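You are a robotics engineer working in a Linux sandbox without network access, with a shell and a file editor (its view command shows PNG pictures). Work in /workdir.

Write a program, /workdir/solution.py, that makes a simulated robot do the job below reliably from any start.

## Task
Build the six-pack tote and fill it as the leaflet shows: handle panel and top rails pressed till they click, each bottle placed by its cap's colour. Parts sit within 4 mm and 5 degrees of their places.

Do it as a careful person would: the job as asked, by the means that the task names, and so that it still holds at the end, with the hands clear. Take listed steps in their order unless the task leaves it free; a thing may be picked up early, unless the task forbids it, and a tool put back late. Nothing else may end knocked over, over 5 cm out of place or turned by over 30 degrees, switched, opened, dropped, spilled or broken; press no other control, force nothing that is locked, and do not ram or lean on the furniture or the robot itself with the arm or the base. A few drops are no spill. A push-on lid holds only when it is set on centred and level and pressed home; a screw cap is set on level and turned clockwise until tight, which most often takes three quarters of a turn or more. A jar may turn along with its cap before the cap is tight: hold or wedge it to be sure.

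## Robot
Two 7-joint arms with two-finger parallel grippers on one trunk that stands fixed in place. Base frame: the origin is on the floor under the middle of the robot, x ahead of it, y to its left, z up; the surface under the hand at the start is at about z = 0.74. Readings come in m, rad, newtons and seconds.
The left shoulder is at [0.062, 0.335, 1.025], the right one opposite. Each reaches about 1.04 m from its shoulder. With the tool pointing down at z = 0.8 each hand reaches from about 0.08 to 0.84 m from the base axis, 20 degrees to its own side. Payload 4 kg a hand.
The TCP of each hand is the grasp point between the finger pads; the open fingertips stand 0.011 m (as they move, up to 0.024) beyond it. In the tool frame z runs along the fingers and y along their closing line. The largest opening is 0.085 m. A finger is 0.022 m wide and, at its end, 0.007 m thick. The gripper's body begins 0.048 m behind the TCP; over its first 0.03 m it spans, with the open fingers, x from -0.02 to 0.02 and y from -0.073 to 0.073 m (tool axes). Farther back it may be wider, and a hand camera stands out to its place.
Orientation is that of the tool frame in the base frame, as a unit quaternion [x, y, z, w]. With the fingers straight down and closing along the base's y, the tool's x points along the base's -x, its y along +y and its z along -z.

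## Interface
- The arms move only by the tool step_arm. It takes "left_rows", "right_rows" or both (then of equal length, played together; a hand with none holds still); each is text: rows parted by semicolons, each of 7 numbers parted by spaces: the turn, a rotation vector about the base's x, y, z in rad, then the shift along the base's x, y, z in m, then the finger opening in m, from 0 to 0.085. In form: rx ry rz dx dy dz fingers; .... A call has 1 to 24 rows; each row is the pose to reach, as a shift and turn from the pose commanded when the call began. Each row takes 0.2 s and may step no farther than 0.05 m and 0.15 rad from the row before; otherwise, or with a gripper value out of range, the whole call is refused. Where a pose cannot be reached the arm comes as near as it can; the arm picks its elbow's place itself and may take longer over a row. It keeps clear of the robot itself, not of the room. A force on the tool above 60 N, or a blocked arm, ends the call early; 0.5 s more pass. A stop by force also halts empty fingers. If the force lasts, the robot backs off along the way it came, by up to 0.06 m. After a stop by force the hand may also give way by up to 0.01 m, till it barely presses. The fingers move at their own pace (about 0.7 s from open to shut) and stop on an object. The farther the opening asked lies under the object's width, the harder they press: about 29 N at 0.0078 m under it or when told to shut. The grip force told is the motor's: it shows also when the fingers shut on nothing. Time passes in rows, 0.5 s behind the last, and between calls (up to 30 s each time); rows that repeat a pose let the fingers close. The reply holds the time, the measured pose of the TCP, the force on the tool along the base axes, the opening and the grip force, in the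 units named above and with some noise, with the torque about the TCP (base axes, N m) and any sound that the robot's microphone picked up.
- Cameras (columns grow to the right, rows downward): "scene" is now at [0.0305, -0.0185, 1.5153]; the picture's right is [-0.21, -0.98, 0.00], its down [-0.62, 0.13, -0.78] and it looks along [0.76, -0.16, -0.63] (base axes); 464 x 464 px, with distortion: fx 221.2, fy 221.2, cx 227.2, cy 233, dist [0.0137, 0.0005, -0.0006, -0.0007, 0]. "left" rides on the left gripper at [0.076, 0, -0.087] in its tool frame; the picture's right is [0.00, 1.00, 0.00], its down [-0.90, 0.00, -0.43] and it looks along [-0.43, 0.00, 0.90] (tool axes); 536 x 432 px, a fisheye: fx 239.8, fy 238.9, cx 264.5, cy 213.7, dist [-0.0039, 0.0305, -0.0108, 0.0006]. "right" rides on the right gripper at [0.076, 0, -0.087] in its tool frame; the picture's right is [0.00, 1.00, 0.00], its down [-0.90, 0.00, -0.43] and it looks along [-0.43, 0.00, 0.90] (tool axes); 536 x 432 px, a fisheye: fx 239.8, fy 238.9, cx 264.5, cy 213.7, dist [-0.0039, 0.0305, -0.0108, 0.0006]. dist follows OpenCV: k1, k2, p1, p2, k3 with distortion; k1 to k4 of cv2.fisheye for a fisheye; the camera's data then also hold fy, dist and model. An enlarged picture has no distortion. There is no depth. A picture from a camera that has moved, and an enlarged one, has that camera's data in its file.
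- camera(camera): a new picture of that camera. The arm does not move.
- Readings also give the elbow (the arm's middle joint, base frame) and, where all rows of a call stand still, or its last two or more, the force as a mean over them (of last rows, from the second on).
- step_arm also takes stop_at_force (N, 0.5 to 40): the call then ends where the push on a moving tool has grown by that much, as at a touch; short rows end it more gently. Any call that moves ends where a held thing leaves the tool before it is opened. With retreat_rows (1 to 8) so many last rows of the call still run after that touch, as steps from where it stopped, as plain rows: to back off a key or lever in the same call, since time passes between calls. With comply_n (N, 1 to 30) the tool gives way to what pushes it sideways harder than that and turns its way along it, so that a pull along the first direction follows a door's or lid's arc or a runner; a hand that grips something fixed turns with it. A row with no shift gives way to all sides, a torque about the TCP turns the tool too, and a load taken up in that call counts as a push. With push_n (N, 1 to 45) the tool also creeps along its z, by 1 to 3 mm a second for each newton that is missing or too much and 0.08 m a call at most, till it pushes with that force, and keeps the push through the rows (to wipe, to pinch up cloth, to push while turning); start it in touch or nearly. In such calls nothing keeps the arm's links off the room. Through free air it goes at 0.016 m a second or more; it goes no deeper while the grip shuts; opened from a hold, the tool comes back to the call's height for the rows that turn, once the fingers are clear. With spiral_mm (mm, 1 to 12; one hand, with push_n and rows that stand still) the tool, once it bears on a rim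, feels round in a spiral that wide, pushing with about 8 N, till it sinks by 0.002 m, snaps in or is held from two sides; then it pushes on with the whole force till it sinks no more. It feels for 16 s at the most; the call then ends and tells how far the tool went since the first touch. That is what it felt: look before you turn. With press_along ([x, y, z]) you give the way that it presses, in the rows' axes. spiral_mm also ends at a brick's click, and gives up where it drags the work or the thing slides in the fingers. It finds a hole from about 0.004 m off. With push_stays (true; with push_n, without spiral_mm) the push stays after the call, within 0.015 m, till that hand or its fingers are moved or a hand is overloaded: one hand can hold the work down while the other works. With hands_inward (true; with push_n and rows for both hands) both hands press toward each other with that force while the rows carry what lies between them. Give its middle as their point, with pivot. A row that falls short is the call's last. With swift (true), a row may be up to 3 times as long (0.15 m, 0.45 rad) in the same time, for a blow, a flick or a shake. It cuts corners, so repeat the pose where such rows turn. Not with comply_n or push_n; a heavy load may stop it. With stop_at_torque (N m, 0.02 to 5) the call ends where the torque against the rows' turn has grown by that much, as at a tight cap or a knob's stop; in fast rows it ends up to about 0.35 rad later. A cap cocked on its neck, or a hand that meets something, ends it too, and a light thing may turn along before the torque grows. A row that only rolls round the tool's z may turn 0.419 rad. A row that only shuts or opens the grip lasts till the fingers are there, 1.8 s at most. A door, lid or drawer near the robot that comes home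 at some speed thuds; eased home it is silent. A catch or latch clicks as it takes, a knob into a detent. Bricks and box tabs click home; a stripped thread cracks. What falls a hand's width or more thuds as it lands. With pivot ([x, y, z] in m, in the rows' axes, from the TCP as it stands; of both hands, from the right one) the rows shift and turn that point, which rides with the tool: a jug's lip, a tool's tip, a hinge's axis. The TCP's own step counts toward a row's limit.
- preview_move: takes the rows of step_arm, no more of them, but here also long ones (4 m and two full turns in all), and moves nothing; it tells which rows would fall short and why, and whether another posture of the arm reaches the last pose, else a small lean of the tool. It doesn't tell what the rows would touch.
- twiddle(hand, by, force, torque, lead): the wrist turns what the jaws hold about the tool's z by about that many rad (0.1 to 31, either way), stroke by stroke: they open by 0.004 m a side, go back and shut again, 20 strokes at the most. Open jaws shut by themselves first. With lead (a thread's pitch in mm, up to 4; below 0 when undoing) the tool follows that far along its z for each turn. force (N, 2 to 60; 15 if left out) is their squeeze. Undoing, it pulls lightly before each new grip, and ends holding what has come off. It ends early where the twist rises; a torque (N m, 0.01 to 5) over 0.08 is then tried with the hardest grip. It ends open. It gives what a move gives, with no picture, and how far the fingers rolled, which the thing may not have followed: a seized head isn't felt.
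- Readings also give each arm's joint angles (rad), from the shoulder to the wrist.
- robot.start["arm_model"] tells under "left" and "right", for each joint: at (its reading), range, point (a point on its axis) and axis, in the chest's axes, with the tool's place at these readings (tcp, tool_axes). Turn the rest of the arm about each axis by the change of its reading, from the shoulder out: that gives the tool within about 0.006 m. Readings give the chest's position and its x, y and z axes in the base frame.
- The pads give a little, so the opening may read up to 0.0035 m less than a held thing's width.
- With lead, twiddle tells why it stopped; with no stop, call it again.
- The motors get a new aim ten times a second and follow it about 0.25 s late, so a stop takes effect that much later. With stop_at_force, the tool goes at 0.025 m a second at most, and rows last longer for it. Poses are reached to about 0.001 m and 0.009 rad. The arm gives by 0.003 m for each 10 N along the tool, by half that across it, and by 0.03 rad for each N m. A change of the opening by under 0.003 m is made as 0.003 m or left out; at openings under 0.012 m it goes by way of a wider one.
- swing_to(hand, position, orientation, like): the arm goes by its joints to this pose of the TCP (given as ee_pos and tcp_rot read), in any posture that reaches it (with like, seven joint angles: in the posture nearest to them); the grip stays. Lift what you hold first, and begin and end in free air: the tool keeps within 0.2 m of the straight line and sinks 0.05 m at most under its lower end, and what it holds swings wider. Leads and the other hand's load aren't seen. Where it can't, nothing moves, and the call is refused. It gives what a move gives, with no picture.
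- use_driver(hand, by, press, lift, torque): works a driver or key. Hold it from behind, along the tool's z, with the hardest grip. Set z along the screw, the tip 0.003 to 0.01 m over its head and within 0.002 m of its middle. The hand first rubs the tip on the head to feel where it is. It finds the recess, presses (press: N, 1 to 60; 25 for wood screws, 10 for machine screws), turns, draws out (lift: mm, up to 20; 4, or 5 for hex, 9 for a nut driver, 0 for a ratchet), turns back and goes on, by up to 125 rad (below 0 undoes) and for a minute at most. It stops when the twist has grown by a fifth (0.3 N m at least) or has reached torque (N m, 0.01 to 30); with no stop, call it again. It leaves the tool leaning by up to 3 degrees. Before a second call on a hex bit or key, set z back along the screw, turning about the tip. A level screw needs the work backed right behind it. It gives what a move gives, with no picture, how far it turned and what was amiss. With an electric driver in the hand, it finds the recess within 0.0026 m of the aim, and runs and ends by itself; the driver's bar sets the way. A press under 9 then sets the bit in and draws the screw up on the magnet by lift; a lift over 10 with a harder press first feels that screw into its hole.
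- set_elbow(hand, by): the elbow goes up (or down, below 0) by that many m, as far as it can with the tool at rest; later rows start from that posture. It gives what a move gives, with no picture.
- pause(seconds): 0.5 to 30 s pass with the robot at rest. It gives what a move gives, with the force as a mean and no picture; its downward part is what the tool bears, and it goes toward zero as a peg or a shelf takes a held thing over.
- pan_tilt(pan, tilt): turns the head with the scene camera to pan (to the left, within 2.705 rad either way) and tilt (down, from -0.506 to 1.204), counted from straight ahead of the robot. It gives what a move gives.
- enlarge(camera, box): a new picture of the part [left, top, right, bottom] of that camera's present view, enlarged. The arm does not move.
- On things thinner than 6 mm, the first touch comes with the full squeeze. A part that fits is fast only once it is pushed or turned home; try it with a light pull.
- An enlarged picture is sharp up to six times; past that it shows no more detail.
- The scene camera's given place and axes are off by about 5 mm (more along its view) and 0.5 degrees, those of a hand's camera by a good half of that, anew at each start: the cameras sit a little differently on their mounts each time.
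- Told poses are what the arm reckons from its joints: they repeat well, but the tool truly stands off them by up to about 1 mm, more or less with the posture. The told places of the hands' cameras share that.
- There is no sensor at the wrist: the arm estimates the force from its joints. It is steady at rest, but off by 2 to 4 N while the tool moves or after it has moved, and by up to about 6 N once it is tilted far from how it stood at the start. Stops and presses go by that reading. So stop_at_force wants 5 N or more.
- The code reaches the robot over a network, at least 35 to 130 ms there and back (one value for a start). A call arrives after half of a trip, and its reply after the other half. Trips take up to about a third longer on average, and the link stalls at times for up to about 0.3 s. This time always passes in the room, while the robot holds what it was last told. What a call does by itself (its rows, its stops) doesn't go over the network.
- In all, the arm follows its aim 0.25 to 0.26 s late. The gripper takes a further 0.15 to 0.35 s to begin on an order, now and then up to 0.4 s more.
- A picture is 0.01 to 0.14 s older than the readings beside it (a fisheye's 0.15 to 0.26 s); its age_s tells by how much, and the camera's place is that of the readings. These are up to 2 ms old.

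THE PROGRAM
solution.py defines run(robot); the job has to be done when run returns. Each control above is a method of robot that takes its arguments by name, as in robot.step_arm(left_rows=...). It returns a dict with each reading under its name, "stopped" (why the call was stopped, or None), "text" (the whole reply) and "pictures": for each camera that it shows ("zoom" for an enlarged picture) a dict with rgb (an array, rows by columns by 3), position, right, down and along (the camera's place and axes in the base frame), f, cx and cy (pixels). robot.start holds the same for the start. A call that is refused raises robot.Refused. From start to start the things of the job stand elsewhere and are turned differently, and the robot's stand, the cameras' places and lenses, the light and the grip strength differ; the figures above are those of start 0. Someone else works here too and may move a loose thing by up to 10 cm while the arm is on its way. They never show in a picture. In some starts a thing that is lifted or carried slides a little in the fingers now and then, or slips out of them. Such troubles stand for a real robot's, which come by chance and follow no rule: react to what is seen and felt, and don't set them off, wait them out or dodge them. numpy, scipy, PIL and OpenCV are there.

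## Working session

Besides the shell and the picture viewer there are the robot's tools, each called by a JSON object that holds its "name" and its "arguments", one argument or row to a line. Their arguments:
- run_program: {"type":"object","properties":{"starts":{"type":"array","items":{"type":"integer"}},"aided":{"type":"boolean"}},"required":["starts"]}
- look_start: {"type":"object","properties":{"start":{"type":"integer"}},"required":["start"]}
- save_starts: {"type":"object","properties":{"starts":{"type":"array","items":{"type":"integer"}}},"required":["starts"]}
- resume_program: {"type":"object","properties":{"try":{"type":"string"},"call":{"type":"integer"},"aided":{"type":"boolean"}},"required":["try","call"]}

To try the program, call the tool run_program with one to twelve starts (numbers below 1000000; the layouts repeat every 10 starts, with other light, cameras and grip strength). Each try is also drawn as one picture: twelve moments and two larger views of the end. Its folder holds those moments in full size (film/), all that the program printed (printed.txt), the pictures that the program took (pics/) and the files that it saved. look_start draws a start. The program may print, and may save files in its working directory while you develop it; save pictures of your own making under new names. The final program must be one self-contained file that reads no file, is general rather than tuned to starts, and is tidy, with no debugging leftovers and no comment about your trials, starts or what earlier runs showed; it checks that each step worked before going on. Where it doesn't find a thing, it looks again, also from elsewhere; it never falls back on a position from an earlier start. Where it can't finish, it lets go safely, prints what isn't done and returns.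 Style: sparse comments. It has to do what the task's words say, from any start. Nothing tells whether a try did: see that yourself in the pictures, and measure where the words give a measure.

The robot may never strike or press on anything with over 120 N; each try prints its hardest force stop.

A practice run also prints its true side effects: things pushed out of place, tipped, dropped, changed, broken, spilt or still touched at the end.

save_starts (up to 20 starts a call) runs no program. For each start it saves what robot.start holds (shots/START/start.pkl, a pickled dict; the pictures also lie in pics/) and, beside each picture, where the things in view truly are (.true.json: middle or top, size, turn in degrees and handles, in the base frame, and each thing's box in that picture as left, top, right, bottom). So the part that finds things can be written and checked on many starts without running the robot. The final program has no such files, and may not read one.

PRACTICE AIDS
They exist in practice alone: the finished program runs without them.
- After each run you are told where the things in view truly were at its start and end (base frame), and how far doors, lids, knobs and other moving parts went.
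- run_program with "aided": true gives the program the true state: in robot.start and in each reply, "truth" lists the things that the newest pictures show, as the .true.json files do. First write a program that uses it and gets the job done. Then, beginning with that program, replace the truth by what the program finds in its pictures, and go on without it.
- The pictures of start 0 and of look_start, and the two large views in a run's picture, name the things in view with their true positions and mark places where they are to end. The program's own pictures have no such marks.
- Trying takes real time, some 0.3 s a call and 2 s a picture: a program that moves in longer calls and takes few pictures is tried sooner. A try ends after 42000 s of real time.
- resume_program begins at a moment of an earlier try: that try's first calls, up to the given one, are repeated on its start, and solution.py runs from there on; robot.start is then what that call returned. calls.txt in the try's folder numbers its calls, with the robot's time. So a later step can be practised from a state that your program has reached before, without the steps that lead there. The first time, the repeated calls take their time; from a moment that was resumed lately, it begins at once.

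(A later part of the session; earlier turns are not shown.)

```bash
cd /workdir; cat src/g_bench.py
```

```text
# ---------------------------------------------------------------- knowing where things are

ON_TABLE = spread(5, 5, 0.5, 0.1, 0.1, 3)
IN_RACK = spread(3, 0.7, 0.4, 0.6, 0.2, 0.4)
ANYHOW = spread(5, 5, 5, 4, 4, 4)
CAMERA_DOUBT = spread(0.6, 0.6, 0.8, 0.12, 0.12, 0.12)


class Bench:
    def __init__(self, robot):
        self.robot = robot
        self.arms = {name: Arm(robot, name) for name in HANDS}
        self.eyes = Eyes(robot, self.arms)
        self.things, self.lost, self.height = [], [], 0.74
        self.rng = np.random.default_rng(0)

    def family(self, thing):
        root = thing.base or thing
        return [root] + [t for t in self.things if t.base is root]

    def around(self, *but):
        """The table and everything on it or held over it, but for these things."""
        return pieces_of(t for t in self.things if t not in but) + [(self.table, flat(0, 0, self.height - 5 * MM))]

    def other(self, arm):
        return next(a for a in self.arms.values() if a is not arm)

    def on_table(self, points, margin):
        return np.array([cv2.pointPolygonTest(self.rim, (float(p[0]), float(p[1])), True) > margin for p in points])

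    def travel(self, arm, goal, speed=0.04):
        other = self.other(arm)
        if arm.swivel(goal) and not arm.load and not arm.swivel(arm.aim):
            self.park(other)
            self.park(arm)
            arm.swing(pose((*goal[:2, 3], self.height + 0.34), goal[:3, :3]), OUTWARD)
        stops = route(arm, goal, self.around(arm.load) + other.pieces())
        if not stops and not other.resting:
            self.travel(other, other.rest)
            stops = route(arm, goal, self.around(arm.load) + other.pieces())
        if not stops:
            raise Trouble(f"the {arm.name} arm has no free way")
        for stop in stops:
            stopped = arm.move(stop, speed=speed)
            if not stopped and not arm.arrived:
                note("missed", arm.name, apart(arm.T, stop), stop, arm.q)
                stopped = arm.send([stop] * 3)
            if stopped or not arm.arrived:
                arm.aim = arm.T
                raise Trouble(f"the {arm.name} arm did not arrive: {stopped}")
            arm.raise_elbow()

    def park(self, arm):
        if not arm.resting:
            try:
                self.travel(arm, arm.rest)
            except Trouble:
                self.withdraw(arm)
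        if arm.wound:
            arm.swing(arm.rest)

    def withdraw(self, arm):
        """Lifts a hand that has no straight way back well over everything, and swings it to rest."""
        arm.move(shifted(arm.aim, 0.03 * UP), speed=0.01, stop_at_force=10)
        for _ in range(8):
            if arm.T[2, 3] < self.height + 0.36:
                arm.move(shifted(arm.aim, (-0.01 * (arm.T[0, 3] > 0.6), 0, 0.05)), speed=0.02, stop_at_force=10)
        arm.swing(arm.rest)

    def park_free(self):
        for arm in self.arms.values():
            if not arm.load:
                self.park(arm)

    def peer(self, arm, point, heading, lean, distance):
        """Points a hand's camera at a place, from as near to this direction as the arm has room for."""
        T = backed(pose(point, pointing(heading, lean)), distance)
        while arm.posture(T)[0] > LONGEST - 0.02:
            T = shifted(T, -0.01 * unit((arm.wrist(T) - arm.shoulder) * (1, 1, 0)))
        while gap(hand_at(T, WIDE), self.around(), 0.04) < 0.035:
            T = shifted(T, (-0.005, 0, 0.01))
        self.travel(arm, T)

    def find_table(self):
        view = self.eyes.look("scene")
        places = grid(np.array([0.8, 0]), 0.96, 0.012)
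        points = np.c_[places, np.full(len(places), self.height)][np.abs(places[:, 0] - 0.8) < 0.5]
        self.eyes.balance(view, points)
        pixels = view.project(points)
        blue = (view.likeness(view.colours(pixels), "table") > 0.5) & view.inside(pixels)
        mask = cv2.morphologyEx(blue.reshape(-1, 161).astype(np.uint8), cv2.MORPH_OPEN, np.ones((3, 3)))
        count, labels, stats, _ = cv2.connectedComponentsWithStats(cv2.dilate(mask, np.ones((5, 5))))
        if count < 2:
            raise Trouble("the table is not in view")
        top = points[(labels * mask).ravel() == 1 + stats[1:, cv2.CC_STAT_AREA].argmax()]
        self.rim = cv2.boxPoints(cv2.minAreaRect(top[:, :2].astype(np.float32)))
        self.table = Shape("table").solid([(*corner / MM, z) for corner in self.rim for z in (-40, 0)])
        self.top = points[self.on_table(points, 0.01)]

    def overview(self):
        corners = apply(flat(0, 0, self.height), self.table.hull)
        return self.eyes.look("scene", np.vstack([corners, corners + 0.15 * UP]))

    def seek(self, things, view, places, others):
        """Searches a view for things that move as one; tells how well they match."""
        body = Body(LEAFLET_FOOT, things[0].T) if things[0].pieces is LEAFLET else together(things)
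        period = 1 if things[0].round else 360 if len(things) > 1 else 84 if body.pieces is LEAFLET_FOOT else 180
        yaws = yaw_of(body.T) + np.arange(-period / 2, period / 2, 6) + (period == 1) / 2
        match = search(body, view, places, yaws, others)
        put(things, body.T)
        return match

    def measure(self, things, views, doubt=ON_TABLE, reach=(6, 2, 1.2)):
        """Fits things that move as one; tells what share of their edges is found."""
        body = together(things, doubt * (1, 1, 1, 1, 1, 0.001) if things[0].round else doubt)
        fit(views, [body], self.around(*things), reach, CAMERA_DOUBT if len(views) > 1 else None)
        if body.support > 0.4:
            put(things, body.T)
        return body.support * (body.seen > 15)

    def locate(self, thing):
        """Finds a thing afresh with the scene camera, near where it last was."""
        things = self.family(thing)
        corners = together(things).corners()
        view = self.eyes.look("scene", corners, 0.04)
        before = things[0].T
        best = self.measure(things, [view], reach=(12, 4, 1.5)), things[0].T
        if best[0] < 0.75:
            places = grid(before[:3, 3], 0.132, 0.012)
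            view = self.eyes.look("scene", corners, 0.14)
            if self.seek(things, view, places[self.on_table(places, 0)], self.around(*things)[:-1]) > 0.3:
                support = self.measure(things, [self.eyes.look("scene", together(things).corners(), 0.02)])
                best = max(best, (support, things[0].T), key=lambda pair: pair[0])
        if best[0] < 0.8:
            note("located", things[0].name, best[0], best[1])
        put(things, best[1] if best[0] > 0.55 else before)
        return best[0] > 0.55

    def viewpoints(self):
        """Views of the table: from the head, then from each free hand."""
        yield self.overview()
        x, y, z = self.top.mean(0)
        for arm in self.arms.values():
            for aside, heading in ((0.4, 0), (0.1, -30)) if not arm.load else ():
                self.travel(arm, pose((x - 0.18, y + aside * arm.side, z + 0.4), pointing(heading * arm.side, 45)))
                yield self.eyes.look(arm.name)
            self.park_free()

    def hunt(self, things):
        """Searches the whole table for things that move as one."""
        before = things[0].T
        for view in self.viewpoints():
            if self.seek(things, view, self.taken(view), self.around(*things)[:-1]) > 0.3:
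                if self.measure(things, [self.eyes.look(view.camera, together(things).corners(), 0.03)], reach=(12, 4, 1.5)) > 0.6:
                    note("hunted", things[0].name, view.camera, things[0].T)
                    return True
        put(things, before)
        return False

    def taken(self, view):
        """The places on the table where a view shows something else than its top."""
        pixels = view.project(self.top)
        return self.top[(view.likeness(view.colours(pixels), "table") < 0.5) & view.inside(pixels), :2]

    def find(self, thing):
        self.park_free()
        if not (self.locate(thing) or self.hunt(self.family(thing))):
            raise Trouble(f"the {thing.name} is not to be seen")

    def match(self, thing, views, guesses, least=25):
        """Fits a part from several guesses of its pose and takes the best; tells what share of its edges is found."""
        middle = pose(thing.shape.ball[0])
        bodies = [Body(thing.placed(inv(middle)), T @ middle, ANYHOW * (1, 1, 1, 1, 1, 0.001 if thing.round else 1)) for T in guesses]
        for body in bodies:
            fit(views, [body], self.around(thing), (10, 3, 1.2))
        marks = [body.seen * (body.support - 0.45) for body in bodies]
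        best = next(body for body, mark in zip(bodies, marks) if mark >= max(marks) - 0.04 * abs(max(marks)))
        note("match", thing.name, best.support, best.seen, np.sort(np.round(marks))[::-1][:5], bodies.index(best), best.T)
        if best.support > 0.55 and best.seen > least:
            thing.T = best.T @ inv(middle)
            return best.support
        return 0

    def settle(self, thing, views):
        """Takes a part that is found nearly flat on a level top to lie exactly on it."""
        T = levelled(thing.T, thing.shape.ball[0])
        points = apply(T, (thing.shape.skin[0] - thing.shape.ball[0]) * (0.9, 0, 0.85) + thing.shape.ball[0])
        depths = Relief(self.around(thing), self.height).rise(points[:, None]) + thing.shape.hull[:, 1].max()
        if abs(thing.T[2, 1]) > 0.998 and abs(depths.max()) < 4 * MM and np.median(depths) > depths.max() - MM and not thing.round:
            thing.T = raised(T, depths.max())
            self.measure([thing], views, spread(2, 0.2, 2, 0.1, 1, 0.1), (2, 1.2))

    def read_name(self, slat, views):
        """Turns the pose of a name slat over if its lettering, whose small letters lie below the middle, is upside down."""
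        upright = 0
        for view in views:
            eye = apply(inv(slat.T), view.T[:3, 3])
            rows = apply(slat.T, np.array([[(x, 3 * np.sign(eye[1]), 16 + side * z) for x in range(-60, 61, 2) for z in (4.5, 6)]
                                           for side in (-1, 1)]) * MM)
            shown = np.all([view.inside(view.project(row)) & ~hidden(view.T[:3, 3], row, self.around(slat) + view.blockers, MM)
                            for row in rows], 0)
            low, high = (view.colours(view.project(rows))[..., 0] * shown).sum(1) + 300
            upright += (low - high) / (low + high) * max(abs(unit(eye)[1]) - 0.3, 0)
        note("lettering", upright)
        if upright < -0.03:
            slat.T = tilted(slat.T, slat.shape.ball[0], 180)

    def lose(self, thing):
        thing.base = thing.seat = thing.bound = None
        thing.fallen, thing.fitted = True, False
        self.things.remove(thing)
        self.lost.append(thing)

    def track(self, thing):
        """Finds how a part has come to rest after a fall."""
        shape, known, overview, fell_at = thing.shape, self.around(), self.overview(), thing.T
        relief, views = Relief(known, self.height), []
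        likely = [thing.origin] + landings(shape, fell_at, relief)
        for heading, lean, trace in ((45, 22, thing.trace), (0, 40, thing.trace), (90, 15, ())):
            clues = [Clues(overview, shape.colour, known, *trace)] + [Clues(view, shape.colour, known) for view in views]
            guess = rummage(shape, clues, relief, self.rng, likely)[:1]
            spot = apply(guess[0] if guess and coverage(shape, clues, guess) > 4e-4 else fell_at, shape.ball[0])
            spot[2] = min(spot[2], self.height + 0.06)
            box = spot + np.array(list(product((-0.13, 0.13), (-0.13, 0.13), (-0.03, 0.06))))
            fresh = [self.eyes.look("scene", box)]
            for arm in self.arms.values():
                with suppress(Trouble):
                    self.peer(arm, spot, -heading * arm.side, lean, 0.22)
                    fresh.append(self.eyes.look(arm.name, box))
                self.park(arm)
            clues += [Clues(view, shape.colour, known) for view in fresh]
            views += fresh
            guesses = [T @ flip for T in rummage(shape, clues, relief, self.rng, likely) for flip in shape.unlike]
            support = self.match(thing, views, likely + guesses, 80)
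            if support > 0.8 or support > 0.65 and coverage(shape, clues, [thing.T]) > 8e-4:
                self.match(thing, views, [thing.T @ flip for flip in shape.unlike])
                self.settle(thing, views)
                note("TRACKED", thing.name, thing.T, coverage(shape, clues, [thing.T]) * 1e4)
                thing.T = max((thing.T @ flip for flip in shape.flips[0]), key=lambda T: T[2, 2])
                if thing.kind is NAMED:
                    self.read_name(thing, views)
                if (thing.kind is TOP_RAIL or thing.round) and thing.T[2, 2] > 0.995 and thing.T[2, 3] < self.height + 4 * MM:
                    thing.T, thing.fallen = flat(*thing.T[:2, 3], self.height, yaw_of(thing.T)), False
                self.lost.remove(thing)
                return self.things.append(thing)
            thing.T = fell_at
        raise Trouble(f"the {thing.name} is not to be seen")

    def review(self):
        """Looks whether the things still stand where they did, and finds those that do not."""
        self.park_free()
        if self.lost:
            self.locate(self.floor)
            tote = self.family(self.floor)
            view = self.eyes.look("scene", together(tote).corners())
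            for thing in tote[1:]:
                body = Body(thing.pieces, thing.T, spread(1.5, 1.5, 1, 1, 1, 1))
                fit([view], [body], self.around(thing), (4, 1.5), spacing=4)
                note("still", thing.name, body.support, body.seen)
                if body.support < 0.4 and body.seen > 60:
                    self.lose(thing)
        view = self.overview()
        for thing in self.at_rest():
            if not thing.base:
                things = self.family(thing)
                body = together(things, ON_TABLE * 0.3)
                fit([view], [body], self.around(*things), (2,), spacing=3)
                if body.support < 0.72 and body.seen > 25:
                    before = thing.T
                    found = self.locate(thing)
                    if not found or apart(before, thing.T)[0] > 5:
                        note("MOVED", thing.name, found, body.support, before, thing.T)
                    if not found and thing.kind and body.support < 0.4:
                        self.lose(thing)
        for thing in self.lost[:]:
            self.track(thing)
        for thing in self.at_rest():
            thing.origin, thing.trace = thing.T, (view, thing.placed())

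    def at_rest(self):
        return [t for t in self.things if not t.fallen and all(t is not arm.load for arm in self.arms.values())]

    def read_cap(self, bottle):
        rim = apply(bottle.T, [about(2, a) @ (r * MM, 0, z * MM) for a in np.arange(16) * np.pi / 8 for r, z in ((9, 228), (14, 226))])
        view = self.eyes.look("scene", rim)
        r, g, b = np.log(view.colours(view.project(rim)) / view.white + 4).mean(0)
        hues = {"yellow": (r + g) / 2 - b, "red": 1.3 * (r - g), "blue": b - r}
        bottle.kind = BOTTLES[max(hues, key=hues.get)]
        if bottle.name != bottle.kind.name or sorted(hues.values())[1] > 0.7 * max(hues.values()):
            note("CAP", bottle.name, hues)
        bottle.name, bottle.pieces = bottle.kind.name, bottle_pieces(bottle.shape.colour)

    def survey(self):
        self.things = []
        for arm in self.arms.values():
            arm.send([shifted(arm.aim, s * ((0.42, 0.3 * arm.side, 1.15) - arm.aim[:3, 3])) for s in np.linspace(0, 1, 15)[1:]])
            arm.swing(arm.rest)
        self.find_table()
        x, y, z = self.top.mean(0) - self.eyes.place("scene")[:3, 3]
        self.robot.pan_tilt(pan=np.arctan2(y, x), tilt=np.arctan2(-z, np.hypot(x, y)))
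        self.find_table()

        def rack(name, shape, kinds, pitch, foot):
            base = Thing(name, shape, level)
            return [base] + [part(kind, level @ flat(0, (i - (len(kinds) - 1) / 2) * pitch, foot, 0), base)
                             for i, kind in enumerate(kinds)]

        level = flat(*self.top.mean(0))
        self.floor = Thing("floor", FLOOR, shifted(level, FLOOR_HEIGHT * MM * UP))
        self.leaflet = Thing("leaflet", LEAFLET, level)
        groups = [[self.floor], [self.leaflet],
                  rack("panel rack", PANEL_RACK, [CROSS_DIVIDER] * 2 + [END_PANEL] * 2 + [HANDLE_PANEL], 0.038, 0.018),
                  rack("slat rack", SLAT_RACK, [PLAIN] * 2 + [NAMED] * 2 + [PLAIN] * 2, 0.034, 0.006)]
        groups += [[part(kind, level)] for kind in 2 * list(BOTTLES.values()) + 2 * [TOP_RAIL]]
        view = self.overview()
        for things in groups:
            if self.seek(things, view, self.taken(view), pieces_of(self.things)) < 0.3 and not self.hunt(things):
                raise Trouble(f"a {things[0].name} is not to be seen")
            self.things += things
        self.floor.T = self.floor.T @ flat(0, 0, 0, wrap(yaw_of(self.floor.T), 180) - yaw_of(self.floor.T))
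        self.calibrate()
        for thing, *_ in groups:
            self.find(thing)
            if thing.round:
                self.read_cap(thing)

    def calibrate(self):
        """Looks at the floor from several sides to learn how the cameras sit on their mounts."""
        sightings = []

        def sight(view):
            self.eyes.balance(view, self.top)
            body = Body(FLOOR, self.floor.T, spread(10, 10, 8, 1, 1, 2))
            fit([view], [body], self.around(self.floor), (20, 6, 2, 1.2))
            if body.support > 0.6 and body.seen > 40:
                sightings.append((view, body))

        sight(self.eyes.look("scene", self.floor.corners(), 0.03))
        seen_from = self.eyes.place("scene")
        for arm in self.arms.values():
            for heading, lean, height in ((20 * arm.side - 20, 45, 0.14), (-95 * arm.side, 25, 0.17), (-20 * arm.side, 10, 0.17)):
                self.peer(arm, self.floor.T[:3, 3], heading, lean, height)
                sight(self.eyes.look(arm.name))
            self.park(arm)
        if any(sum(view.camera == name for view, _ in sightings) < 2 for name in HANDS):
            raise Trouble("the hand cameras do not find the floor")
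        T = self.eyes.calibrate(sightings, self.floor.T)
        self.height = T[2, 3] - FLOOR_HEIGHT * MM
        change = self.eyes.place("scene") @ inv(seen_from)
        for thing in self.things:
            if not thing.base:
                to = change @ thing.T
                put(self.family(thing), flat(*to[:2, 3], self.height, yaw_of(to)))
        self.rim = apply(change, np.c_[self.rim, np.full(4, self.height)])[:, :2].astype(np.float32)
        self.floor.T = flat(*T[:3, 3], yaw_of(T))
        note("calibrated", self.floor.T, *[np.r_[m[:3] / MM, m[3:] / DEG] for m in self.eyes.mount.values()])

    def read_leaflet(self):
        """The cap colours of the plan from above, far row first, each row from the left."""
        for _ in range(3):
            spots = apply(self.leaflet.T @ LEANING, [(x * MM, 0, z * MM) for z in (61.6, 30.2) for x in (-97.5, -125.7, -154)])
            view = self.eyes.look("scene", spots, 0.04)
            maps = np.dstack([cv2.GaussianBlur(view.likeness(view.image, c), (0, 0), 2) for c in CAPS])
            shifts = grid(np.zeros(2), 30, 2)
            marks = view.colours(view.project(spots) + shifts[:, None], maps)
            marks = marks[marks.max(2).sum(1).argmax()]
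            colours = [CAPS[i] for i in marks.argmax(1)]
            note("leaflet", colours, marks.max(1))
            if marks.max(1).min() > 0.3 and sorted(colours) == sorted(2 * CAPS):
                return colours
            self.locate(self.leaflet)
        raise Trouble("the leaflet cannot be read")
```

```bash
cd /workdir; sed -n 1,440p src/h_job.py
```

```text
# ---------------------------------------------------------------- the job

IN_HAND = spread(4, 0.5, 4, 0.4, 3, 0.4)
IN_TOTE = spread(0.6, 0.5, 0.3, 0.4, 0.2, 0.3)
GROOVED = (HANDLE_PANEL, PLAIN, NAMED)
CLICKING = (HANDLE_PANEL, TOP_RAIL)
WOODWORK = ([(END_PANEL, flat(0, END_AT * MM, 0, 180)), (END_PANEL, flat(0, -END_AT * MM, 0))]
            + [(CROSS_DIVIDER, flat(0, side * DIVIDER_AT * MM, 0)) for side in (-1, 1)] + [(HANDLE_PANEL, flat(0, 0, 0, 90))]
            + [(kind, flat(side * SLAT_AT * MM, 0, level * SLAT_HEIGHT * MM, 90))
               for level, kind in enumerate((PLAIN, NAMED, PLAIN)) for side in (1, -1)])
RAILS = [(TOP_RAIL, flat(0, side * (END_AT + 3) * MM, WALL * MM)) for side in (-1, 1)]
CELLS = [flat(x * MM, y * MM, 0) for x in (36, -36) for y in (70, 0, -70)]


def likes(kind, T):
    """The poses in which a part looks the same as at T."""
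    yaws = range(0, 360, 15) if kind in BOTTLES.values() else [0] if kind is END_PANEL else [0, 180]
    return [(T @ flat(0, 0, 0, yaw), 0) for yaw in yaws]


def pushed_side(A, B):
    """The side, as a heading in its own frame, from which two fingers push a thing from A to B; None if they cannot."""
    step = (A - B)[:2, 3]
    against = math.atan2(step[1], step[0]) / DEG
    side = 90 * round((against - yaw_of(A)) / 90) % 360
    steady = np.linalg.norm(step) > 0.08 * abs(wrap(yaw_of(A) - yaw_of(B))) * DEG
    return side if steady and all(abs(wrap(against - yaw_of(T) - side)) < 22 for T in (A, B)) else None


def behind(shape, side):
    """Tool poses, in a flat thing's frame, with the open fingertips just over the table at one of its sides."""
    out, found = turn("z", side)[:, 0], []
    for lean, roll in product((0, 10, 20, 30, *range(35, 57, 3)), (0, 180)):
        corner = out * ((shape.hull @ out).max() + (np.ptp(shape.hull[:, 2]) - 3 * MM) * np.tan(lean * DEG) + 5 * MM)
        corner[2] = shape.hull[:, 2].min() + 3 * MM
        found.append((pose(corner, pointing(side, lean)) @ pose((0.011, 0, -0.011), turn("z", roll)), lean / 100))
    return found


def fingertips_at(point, heading, lean):
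    """The tool pose at which the closed fingertips bear on a point from above."""
    return pose(point, pointing(heading, lean)) @ pose((0.011 * (lean > 0), 0, -0.024))


class Job(Bench):
    def __init__(self, robot):
        super().__init__(robot)
        self.steps, self.setbacks, self.trouble = [], 0, None

    def loose(self, kind):
        return [t for t in self.things if t.kind is kind and t.seat is None]

    def standing(self, thing):
        return Stage([(thing.T, 0)], self.around(thing), [thing.kind.wide, thing.kind.thickness], 0.03, (0, OUTWARD), thing.away)

    def seated(self, kind, T, obstacles):
        return Stage(likes(kind, T), obstacles, [kind.loose, kind.thickness], kind.entry + 0.02)

    def plans(self, holds, first, last, arms=None):
        """After setbacks, chance has a say in the grasp, so that the same one does not fail again."""
        holds = [(T, cost + 0.3 * min(self.setbacks, 4) * self.rng.random()) for T, cost in holds]
        return plans(arms or self.arms.values(), holds, first, last)

    def choose(self, holds, first, last, arms=None):
        return next(self.plans(holds, first, last, arms), None)

    @property
    def holder(self):
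        return next((arm for arm in self.arms.values() if arm.load), None)

    # ------------------------------------------------------------ making room

    def clearance(self, pieces):
        """A function that tells how far points on the table are from these pieces and from its edge."""
        def cells(points):
            return np.clip((np.asarray(points)[..., :2] - (0.2, -1.2)) / 0.003, 0, (399, 799)).round().astype(np.int32)

        free = np.zeros((800, 400), np.uint8)
        cv2.fillConvexPoly(free, cells(self.rim), 1)
        for shape, T in pieces:
            cv2.fillConvexPoly(free, cv2.convexHull(cells(apply(T, shape.hull))), 0)
        distance = cv2.distanceTransform(free, cv2.DIST_L2, 5) * 0.003
        return lambda points: distance[cells(points)[..., 1], cells(points)[..., 0]]

    def work_place(self):
        """A pose for the floor at which the arms reach all of the tote."""
        clear = self.clearance(pieces_of(t for t in self.things if t not in self.family(self.floor) and t.kind is not TOP_RAIL))
        left, right = self.arms["left"], self.arms["right"]

        def mark(T):
            way = min(clear(apply(between(self.floor.T, T, s), FLOOR.wires)).min() for s in (0.25, 0.5, 0.75))
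            reach = min(left.slack(T @ pose((0, END_AT * MM, 0.125), pointing(0, 0))),
                        right.slack(T @ pose((SLAT_AT * MM, 0, 0.16), pointing(90, 7))))
            return (3 * min(way, 0.008) + 3 * min(clear(apply(T, FLOOR.wires)).min(), 0.028) + 2 * min(reach, 0.035)
                    - 0.1 * apart(T, self.floor.T)[0] * MM)

        places = [flat(*place, self.floor.T[2, 3], yaw_of(self.floor.T)) for place in grid(self.floor.T[:3, 3], 0.24, 0.008)
                  if 0.55 < place[0] < 0.72 and abs(place[1] + 0.15) < 0.2]
        return max([self.floor.T] + [T for T in places if pushed_side(self.floor.T, T) is not None], key=mark)

    def push_plan(self, thing, goals):
        """The best push to one of these goals, from the side that suits the first of them."""
        side = pushed_side(thing.T, goals[0][0])
        goals = [(T, cost) for T, cost in goals if pushed_side(thing.T, T) == side]
        return self.choose(behind(thing.shape, side), Stage([(thing.T, 0)], self.around(), [WIDE], 0.04),
                           Stage(goals, self.around(*self.family(thing)), [WIDE], 0.04))

    def push(self, thing, plan):
        """Slides a flat thing over the table with two fingers behind it."""
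        arm = plan.arm
        self.approach(thing, plan)
        T = thing.T @ plan.grasp
        arm.move(shifted(T, 0.025 * UP))
        stopped = arm.move(T, speed=0.004, stop_at_force=6) or arm.move(
            plan.goal @ pose(-5 * MM * unit(plan.grasp[:3, 3] * (1, 1, 0))) @ plan.grasp, speed=0.005, stop_at_force=25)
        arm.move(shifted(arm.aim, 0.045 * UP), speed=0.015)
        put(self.family(thing), thing.T if stopped else plan.goal)
        self.find(thing)
        note("pushed", thing.name, plan.goal, thing.T)

    def stow(self, rail, floor, keep_free):
        """Brings a rail to a free place from which it can later be put on the tote at this floor pose."""
        others = [t for t in self.things if t not in (rail, *self.family(self.floor))]
        clear, line = self.clearance(pieces_of(others) + keep_free), np.outer(np.linspace(-0.08, 0.08, 9), (1, 0, 0))
        later = (self.around(rail, self.floor, *(t for t in others if t.base)) + [(FLOOR, floor)]
                 + [(kind.shape, floor @ seat) for kind, seat in WOODWORK])
        last = self.seated(TOP_RAIL, floor @ RAILS[0][1], later)

        def onward(spots):
            return next(plans(self.arms.values(), grasps(TOP_RAIL), Stage(spots, later, [TOP_RAIL.wide], 0.03), last), None)

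        def lift(spots):
            here, table = self.standing(rail), Stage([], self.around(rail), [TOP_RAIL.loose], 0.03)
            for _ in range(24 if self.choose(grasps(TOP_RAIL), here, anywhere()) else 0):
                then = onward(spots[:200])
                if not then:
                    spots = spots[200:]
                    continue
                table.poses = likes(TOP_RAIL, then.start)
                plan = self.choose(grasps(TOP_RAIL), here, table)
                if plan:
                    return plan
                spots = [spot for spot in spots if apart(spot[0], then.start)[0] > 30 or apart(spot[0], then.start)[1] > 10]

        def draw_in(spots):
            goals = [(T, 8 * min(np.linalg.norm(apply(T, line[2:-2]) - arm.shoulder, axis=1).min() for arm in self.arms.values()))
                     for T, _ in spots if pushed_side(rail.T, T) in (90, 270) and apart(T, rail.T)[0] > 30
                     and all(clear(apply(between(rail.T, T, s), line)).min() > 0.02 for s in (0.25, 0.5, 0.75))]
            return goals and self.push_plan(rail, sorted(goals, key=lambda goal: goal[1])[:150])

        for _ in range(5):
            plan = clear(apply(rail.T, line)).min() > 0.022 and onward([(rail.T, 0)])
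            if plan and plan.cost < 1.5:
                return
            places, spots = grid(rail.T[:3, 3], 0.4, 0.016), []
            for angle in range(-90, 90, 10):
                R = flat(0, 0, self.height, yaw_of(rail.T) + angle)
                rooms = clear(places[:, None] + apply(R, line)[:, :2]).min(1)
                spots += [(shifted(R, (*place, 0)), 2 * np.linalg.norm(place - rail.T[:2, 3]) + 20 * max(0.045 - room, 0) + abs(angle) / 200)
                          for place, room in zip(places, rooms) if room > 0.025 and place[0] < 0.88]
            spots.sort(key=lambda spot: spot[1])
            carry = lift([(T, cost) for T, cost in spots if apart(T, rail.T)[0] > 40])
            slide = (not carry or carry.cost > 2) and draw_in(spots)
            if slide:
                self.push(rail, slide)
            elif carry:
                self.review()
                self.take(rail, carry)
                self.put_down(carry.arm, carry.goal)
            else:
                break
        if not plan:
            raise Trouble("a top rail does not come within reach")

    def make_room(self):
        """Draws the floor and the rails to where the arms can work on them."""
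        self.lay_rails()
        for _ in range(4):
            goal = self.work_place()
            note("work place", goal)
            if apart(goal, self.floor.T)[0] < 13:
                break
            swept = [(FLOOR, between(self.floor.T, goal, s)) for s in np.linspace(0, 1, 5)]
            for rail in self.loose(TOP_RAIL):
                if gap(rail.placed(), swept) < 0.012:
                    self.stow(rail, goal, swept)
            plan = self.push_plan(self.floor, [(goal, 0)])
            if not plan:
                raise Trouble("the floor is out of reach")
            self.push(self.floor, plan)
        else:
            raise Trouble("the floor does not slide")
        for rail in self.loose(TOP_RAIL):
            self.stow(rail, self.floor.T, self.floor.placed())

    # ------------------------------------------------------------ taking and putting

    def approach(self, thing, plan):
        """Brings the hand up to a thing and measures it from there."""
        arm, before = plan.arm, thing.T
        self.park(self.other(arm))
        arm.grip(plan.widths[0])
        self.travel(arm, thing.away(thing.T @ plan.grasp, 0.045))
        family = self.family(thing)
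        views = [self.eyes.look(arm.name), self.eyes.look("scene", together(family).corners(), 0.02)]
        if thing.fallen:
            found = alone = self.match(thing, views, [thing.T @ flip for flip in thing.shape.unlike])
            self.settle(thing, views)
        else:
            found = self.measure(family, views)
            alone = self.measure([thing], views, IN_RACK, (3, 1.2)) if thing.base else found
        note("approach", thing.name, found, alone, offset(before, thing.T) / spread(1, 1, 1, 1, 1, 1))
        if not found and thing.fallen or thing.base and found > 0.6 and alone < 0.5:
            self.lose(thing)
        elif min(found, alone) < 0.5:
            self.find(thing)
        elif max(apart(before @ plan.grasp, thing.T @ plan.grasp)) < 12:
            return
        raise Trouble(f"the {thing.name} was not where it had been")

    def close_on(self, thing, plan):
        arm, T = plan.arm, thing.T @ plan.grasp
        arm.move(thing.away(T, 0.04))
        blocked = arm.move(T, speed=0.005, stop_at_force=8) and apart(arm.T, T)[0] > 2.5
        if blocked or not arm.seize(thing, plan.grasp, plan.widths[1]):
            note("no grip", blocked, arm.width / MM)
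            arm.grip(plan.widths[0])
            arm.move(thing.away(T, 0.045), speed=0.01)
            raise Trouble(f"the fingers did not close on the {thing.name}")
        note("took", arm.width / MM, arm.squeeze, offset(T, arm.T) / spread(1, 1, 1, 1, 1, 1))

    def take(self, thing, plan):
        arm = plan.arm
        self.approach(thing, plan)
        self.close_on(thing, plan)
        thing.base, thing.bound, thing.origin = None, None, thing.T
        for _ in range(6):
            rise = next((h for h in np.arange(0.03, 0.2, 0.01) if gap(thing.placed(raised(thing.T, h)), self.around(thing)) > 0.008), 0.03)
            arm.move(raised(arm.aim, rise), speed=0.008, **({"stop_at_force": 20} if thing.fallen else {}))
            if not thing.fallen or self.gauge(arm):
                break

    def swung(self, holder, angles):
        """The poses of a held part that has turned between the fingers."""
        return [tilted(holder.T, (0, 0, 0.017), angle) @ holder.hold for angle in angles]

    def gauge(self, holder):
        """Measures how a part sits in the fingers; tells whether that is as it was thought."""
        thing, before = holder.load, holder.load.T
        views = [self.eyes.look("scene", thing.corners(), 0.05)]
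        views += [self.eyes.look(name) for name, arm in self.arms.items() if not arm.resting]
        if self.match(thing, views, [thing.T @ flip for flip in thing.shape.unlike]) < 0.75:
            slid = [shifted(T, holder.T[:3, :3] @ (x, 0, z)) for T in self.swung(holder, range(-180, 180, 6))
                    for x, z in grid(np.array([0, 0.01]), 0.04, 0.008)]
            slid = [T for T in slid if thing.shape.holds(apply(inv(T) @ holder.T, PAD[::2] + (0, holder.width / 2 - 2 * MM, 0))).any()]
            clues = [Clues(view, thing.shape.colour, self.around(thing)) for view in views[:1]]
            slid = [slid[i] for i in np.argsort(-coverage(thing.shape, clues, slid))[:24:2]] if slid else []
            if not self.match(thing, views, [thing.T] + self.swung(holder, range(-90, 91, 9)) + slid):
                raise Trouble(f"the {thing.name} is not seen in the hand")
        if thing.kind is NAMED and thing.fallen:
            self.read_name(thing, views)
        holder.hold = inv(holder.T) @ thing.T
        note("gauge", offset(before, thing.T) / spread(1, 1, 1, 1, 1, 1))
        return np.linalg.norm(apply(before, thing.shape.hull) - thing.corners(), axis=1).max() < 0.01

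    def slipped(self, arm):
        """Keeps a part that still hangs in the fingers after a slip; else takes the hand off it."""
        thing, arm.load = arm.load, None
        thing.bound, thing.fallen = None, True
        if abs(arm.grip(0) - arm.held_width) < 3 * MM and not thing.round:
            arm.load = thing
            with suppress(Trouble):
                self.gauge(arm)
                if gap(thing.placed(), self.around(thing)) > 8 * MM:
                    return
            arm.load = None
        self.lose(thing)
        arm.grip(min(arm.width + 0.012, WIDE))
        arm.move(raised(arm.aim, 0.05), speed=0.01)

    def release(self, arm):
        thing, arm.load = arm.load, None
        arm.grip(min(arm.held_width + thing.kind.loose - thing.kind.thickness + MM, WIDE))
        arm.move(raised(arm.aim, 0.045), speed=0.01)

    def put_down(self, arm, T):
        thing = arm.load
        self.travel(arm, shifted(T, 0.025 * UP) @ inv(arm.hold), 0.025)
        arm.carry(shifted(T, -1 * MM * UP), speed=0.003, stop_at_force=6)
        self.release(arm)
        if not (thing.round or thing.kind is TOP_RAIL and T[2, 2] > 0.99):
            return self.lose(thing)
        thing.T, thing.fallen = flat(*thing.T[:2, 3], self.height, yaw_of(thing.T)), False
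        if self.measure([thing], [self.eyes.look(arm.name)]) < 0.5:
            self.find(thing)

    def free_spots(self, thing, turns, width):
        """A stage of places on the bare table where a thing can be set down, turned in one of these ways."""
        clear, spots = self.clearance(self.around(thing)[:-1]), []
        for R in turns:
            corners = np.vstack([apply(pose(R=R) @ T, shape.wires[::4]) for shape, T in thing.pieces])
            middle = np.r_[corners[:, :2].mean(0), corners[:, 2].min()]
            places = self.top[::7] * (1, 1, 0) + self.height * UP - middle
            spots += [(pose(place, R), np.linalg.norm(place - thing.T[:3, 3]) - 20 * min(room, 0.05))
                      for place, room in zip(places, clear(places[:, None] + corners).min(1)) if room > 0.015 and place[0] < 0.85]
        return Stage(sorted(spots, key=lambda spot: spot[1])[:120], self.around(thing), [min(width + 0.012, WIDE), width], 0.03)

    def set_aside(self, arm):
        """Puts what a hand holds down on the bare table."""
        thing = arm.load
        level = flat(0, 0, 0, yaw_of(thing.T)) if thing.T[2, 2] > 0.95 or thing.round else thing.T
        spots = self.free_spots(thing, [turn("z", yaw) @ level[:3, :3] for yaw in (0, -30, 30, -60, 60)], arm.held_width)
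        plan = self.choose([(inv(arm.hold), 0)], anywhere(), spots, [arm])
        if not plan:
            raise Trouble(f"there is no room to put the {thing.name} down")
        self.put_down(arm, plan.goal)

    # ------------------------------------------------------------ getting fallen parts back

    def pickings(self, thing, poses):
        """Ways to take a fallen part, at one of these poses, by whatever edges offer."""
        return merge(*(self.plans(holds, Stage(poses, self.around(thing), [min(width + 0.012, WIDE), width], 0.045, away=backed), anywhere())
                       for width, holds in pinches(thing.kind).items()), key=lambda plan: plan.cost)

    def meeting(self, thing, holder, grasp, width, last):
        """Where and how the other hand can take a part over; it has a goal if that grasp suits the last stage."""
        taker, kind, width = self.other(holder), thing.kind, min(width + 0.012, WIDE)
        beside = anywhere(hand_at(grasp, width) + hand_at(backed(grasp, 0.04), width), [kind.wide + 0.006, kind.thickness], 4 * MM)
        for holds, stage in ((grasps(kind), last), (pinches(kind)[kind.thickness], anywhere())):
            tried = []
            for plan in islice(self.plans(holds, beside, stage, [taker]), 60):
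                if all(apart(plan.grasp, other)[1] > 12 for other in tried) and len(tried) < 8:
                    tried.append(plan.grasp)
                    found = midair([(holder, grasp), (taker, plan.grasp)], thing, self.around(thing), self.height)
                    if found:
                        return plan._replace(cost=plan.cost + found[0] + 3 * (stage is not last), start=found[1],
                                             goal=plan.goal if stage is last else None)

    def hand_over(self, holder, last):
        """Passes a part from hand to hand till one holds it by its top edge, fit for the last stage."""
        thing = holder.load
        thing.fallen = True
        for _ in range(8):
            plan = not thing.round and self.meeting(thing, holder, inv(holder.hold), holder.held_width, last)
            if not plan:
                self.set_aside(holder)
                break
            taker = plan.arm
            note("MEET", holder.name, plan.cost, plan.start, plan.start @ inv(holder.hold), plan.start @ plan.grasp, plan.goal is not None)
            self.park(taker)
            taker.grip(plan.widths[0])
            self.travel(holder, plan.start @ inv(holder.hold), 0.025)
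            if not self.gauge(holder):
                continue
            self.travel(taker, backed(thing.T @ plan.grasp, 0.06))
            if not self.gauge(holder):
                continue
            self.close_on(thing, plan)
            holder.load = None
            holder.grip(min(holder.held_width + 0.012, WIDE))
            holder.move(backed(holder.aim, 0.06), speed=0.008)
            self.park(holder)
            holder = taker
            if self.gauge(holder) and plan.goal is not None:
                thing.bound, thing.fallen = inv(self.floor.T) @ plan.goal, False
                return
        raise Trouble(f"the {thing.name} does not pass from hand to hand")

    def slides(self, thing):
        """Steps along the table that would give a fallen part more room, the best first."""
        known, points = self.around(thing), apply(thing.T, thing.shape.skin[0])
        relief, middle, face = Relief(known, self.height), points.mean(0), thing.T[:3, 1] * np.sign(thing.T[2, 1])
        level = levelled(thing.T, thing.shape.skin[0].mean(0)) if face[2] > 0.75 else thing.T
        clear = self.clearance([(shape, T) for shape, T in known if apply(T, shape.hull)[:, 2].max() > points[:, 2].min() + 3 * MM])
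        lying, goals = apply(level, thing.shape.skin[0]), []
        for heading in math.atan2(face[1], face[0]) / DEG + (np.arange(0, 360, 15) if face[2] > 0.75 else np.r_[80:101:5, 260:281:5]):
            way = turn("z", heading)[:, 0]
            for distance in np.arange(0.03, min(leeway(np.vstack([points, apply(thing.T, thing.shape.wires)]), way, known), 0.19), 0.015):
                step = distance * way
                if not self.on_table([middle + step], 0.07)[0] and step[0] < 0:
                    break
                cost = 3 * distance - 20 * min(clear(lying + step).min(), 0.06) + 8 * max((middle + step)[0] - 0.66, 0)
                rise = relief.rise((lying + step)[None])[0] * (face[2] > 0.75)
                goals.append((shifted(level, step + rise * UP), cost))
        goals = sorted(goals, key=lambda goal: goal[1])[:max(len(goals) // 2, 30):len(goals) // 60 + 1]
        for T in chain((plan.start for plan in islice(self.pickings(thing, goals), 8)), (T for T, _ in goals)):
            yield (T - level)[:3, 3] * (1, 1, 0)

    def drag(self, thing):
        """Slides a fallen part to where there is room to take it, with the closed fingertips on top of it or behind it."""
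        points, normals = apply(thing.T, thing.shape.skin[0]), unit(thing.shape.skin[1]) @ thing.T[:3, :3].T
        wires, middle, back, tried = apply(thing.T, thing.shape.wires), points.mean(0), inv(thing.T), []
        tops = points[(normals[:, 2] > 0.85) & (np.ptp(wires[:, 2]) < 0.045)]
        tops = tops[np.argsort(np.linalg.norm((tops - middle)[:, :2], axis=1))[:25:3]]
        on_top = [(back @ fingertips_at(point, heading, lean), lean / 60 + 20 * np.linalg.norm((point - middle)[:2]))
                  for point, heading, lean in product(tops, range(0, 360, 30), (0, 15, 30, 45))]

        def from_behind(way):
            across = np.cross(way, UP)
            heights = {max(middle[2] - depth * MM, wires[:, 2].min() + least * MM) for depth, least in ((0, 3.5), (14, 2), (28, 2))}
            for aside, height in product(np.arange(-3, 4) * 0.007, heights):
                met = wires[(np.abs((wires - middle) @ across - aside) < 0.009) & (wires[:, 2] > height + MM)]
                tip = middle + (((met - middle) @ way).min(initial=0) - 0.02) * way + aside * across
                for heading, lean in product(range(0, 360, 45), (0, 8, 16, 28, 40)) if len(met) else ():
                    tip[2] = height + 0.011 * math.sin(lean * DEG)
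                    T = backed(pose(tip, pointing(math.atan2(way[1], way[0]) / DEG + heading, lean)), 0.024)
                    if gap(hand_at(shifted(T, 0.025 * way), 0)[:1], thing.placed(), 0) < -2 * MM:
                        yield back @ T, lean / 60 + 30 * abs(aside) + 10 * (height - min(heights))

        def stroke(holds, step, obstacles):
            ends = Stage([(thing.T, 0)], obstacles, [0], 0.045), Stage([(shifted(thing.T, step), 0)], self.around(thing), [0], 0.045)
            return next((plan for plan in islice(self.plans(holds, *ends), 20) if all(
                gap(hand_at(shifted(thing.T, s * step) @ plan.grasp, 0), self.around(thing)) > MM for s in np.linspace(0, 1, 12))), None)

        for step in self.slides(thing):
            if len(tried) < 12 and all(np.linalg.norm(step - other) > 0.01 for other in tried):
                tried.append(step)
        strokes = chain(((stroke(from_behind(unit(step)), step + 0.01 * unit(step), self.around()), step, False) for step in tried),
                        ((stroke(on_top, step, self.around(thing)), step, True) for step in tried))
        plan, step, pressing = next((option for option in strokes if option[0]), (None,) * 3)
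        if not plan:
            raise Trouble(f"the {thing.name} lies where no hand gets at it")
        note("DRAG", plan.arm.name, bool(pressing), step / MM, thing.T @ plan.grasp)
        self.approach(thing, plan)
        arm, T = plan.arm, thing.T @ plan.grasp
        arm.move(raised(T, 0.012), speed=0.005, stop_at_force=8)
        arm.move(raised(T, -0.006 if pressing else 0), speed=0.003, stop_at_force=6)
        if pressing:
            arm.move(arm.aim, arm.aim, shifted(arm.aim, step), speed=0.006, push_n=9)
        else:
            arm.move(shifted(arm.aim, step + 0.01 * unit(step)), speed=0.005, stop_at_force=12)
            arm.move(shifted(arm.aim, -0.005 * unit(step)))
        arm.move(raised(arm.aim, 0.06), speed=0.01)
        arm.resync()
        thing.origin, thing.T = thing.T, shifted(thing.T, step)
        self.lose(thing)

    def stand_up(self, bottle):
        """Raises a bottle that has fallen over by its neck, with its foot on the table."""
        known, axis = self.around(bottle), bottle.T[:3, 2]
```

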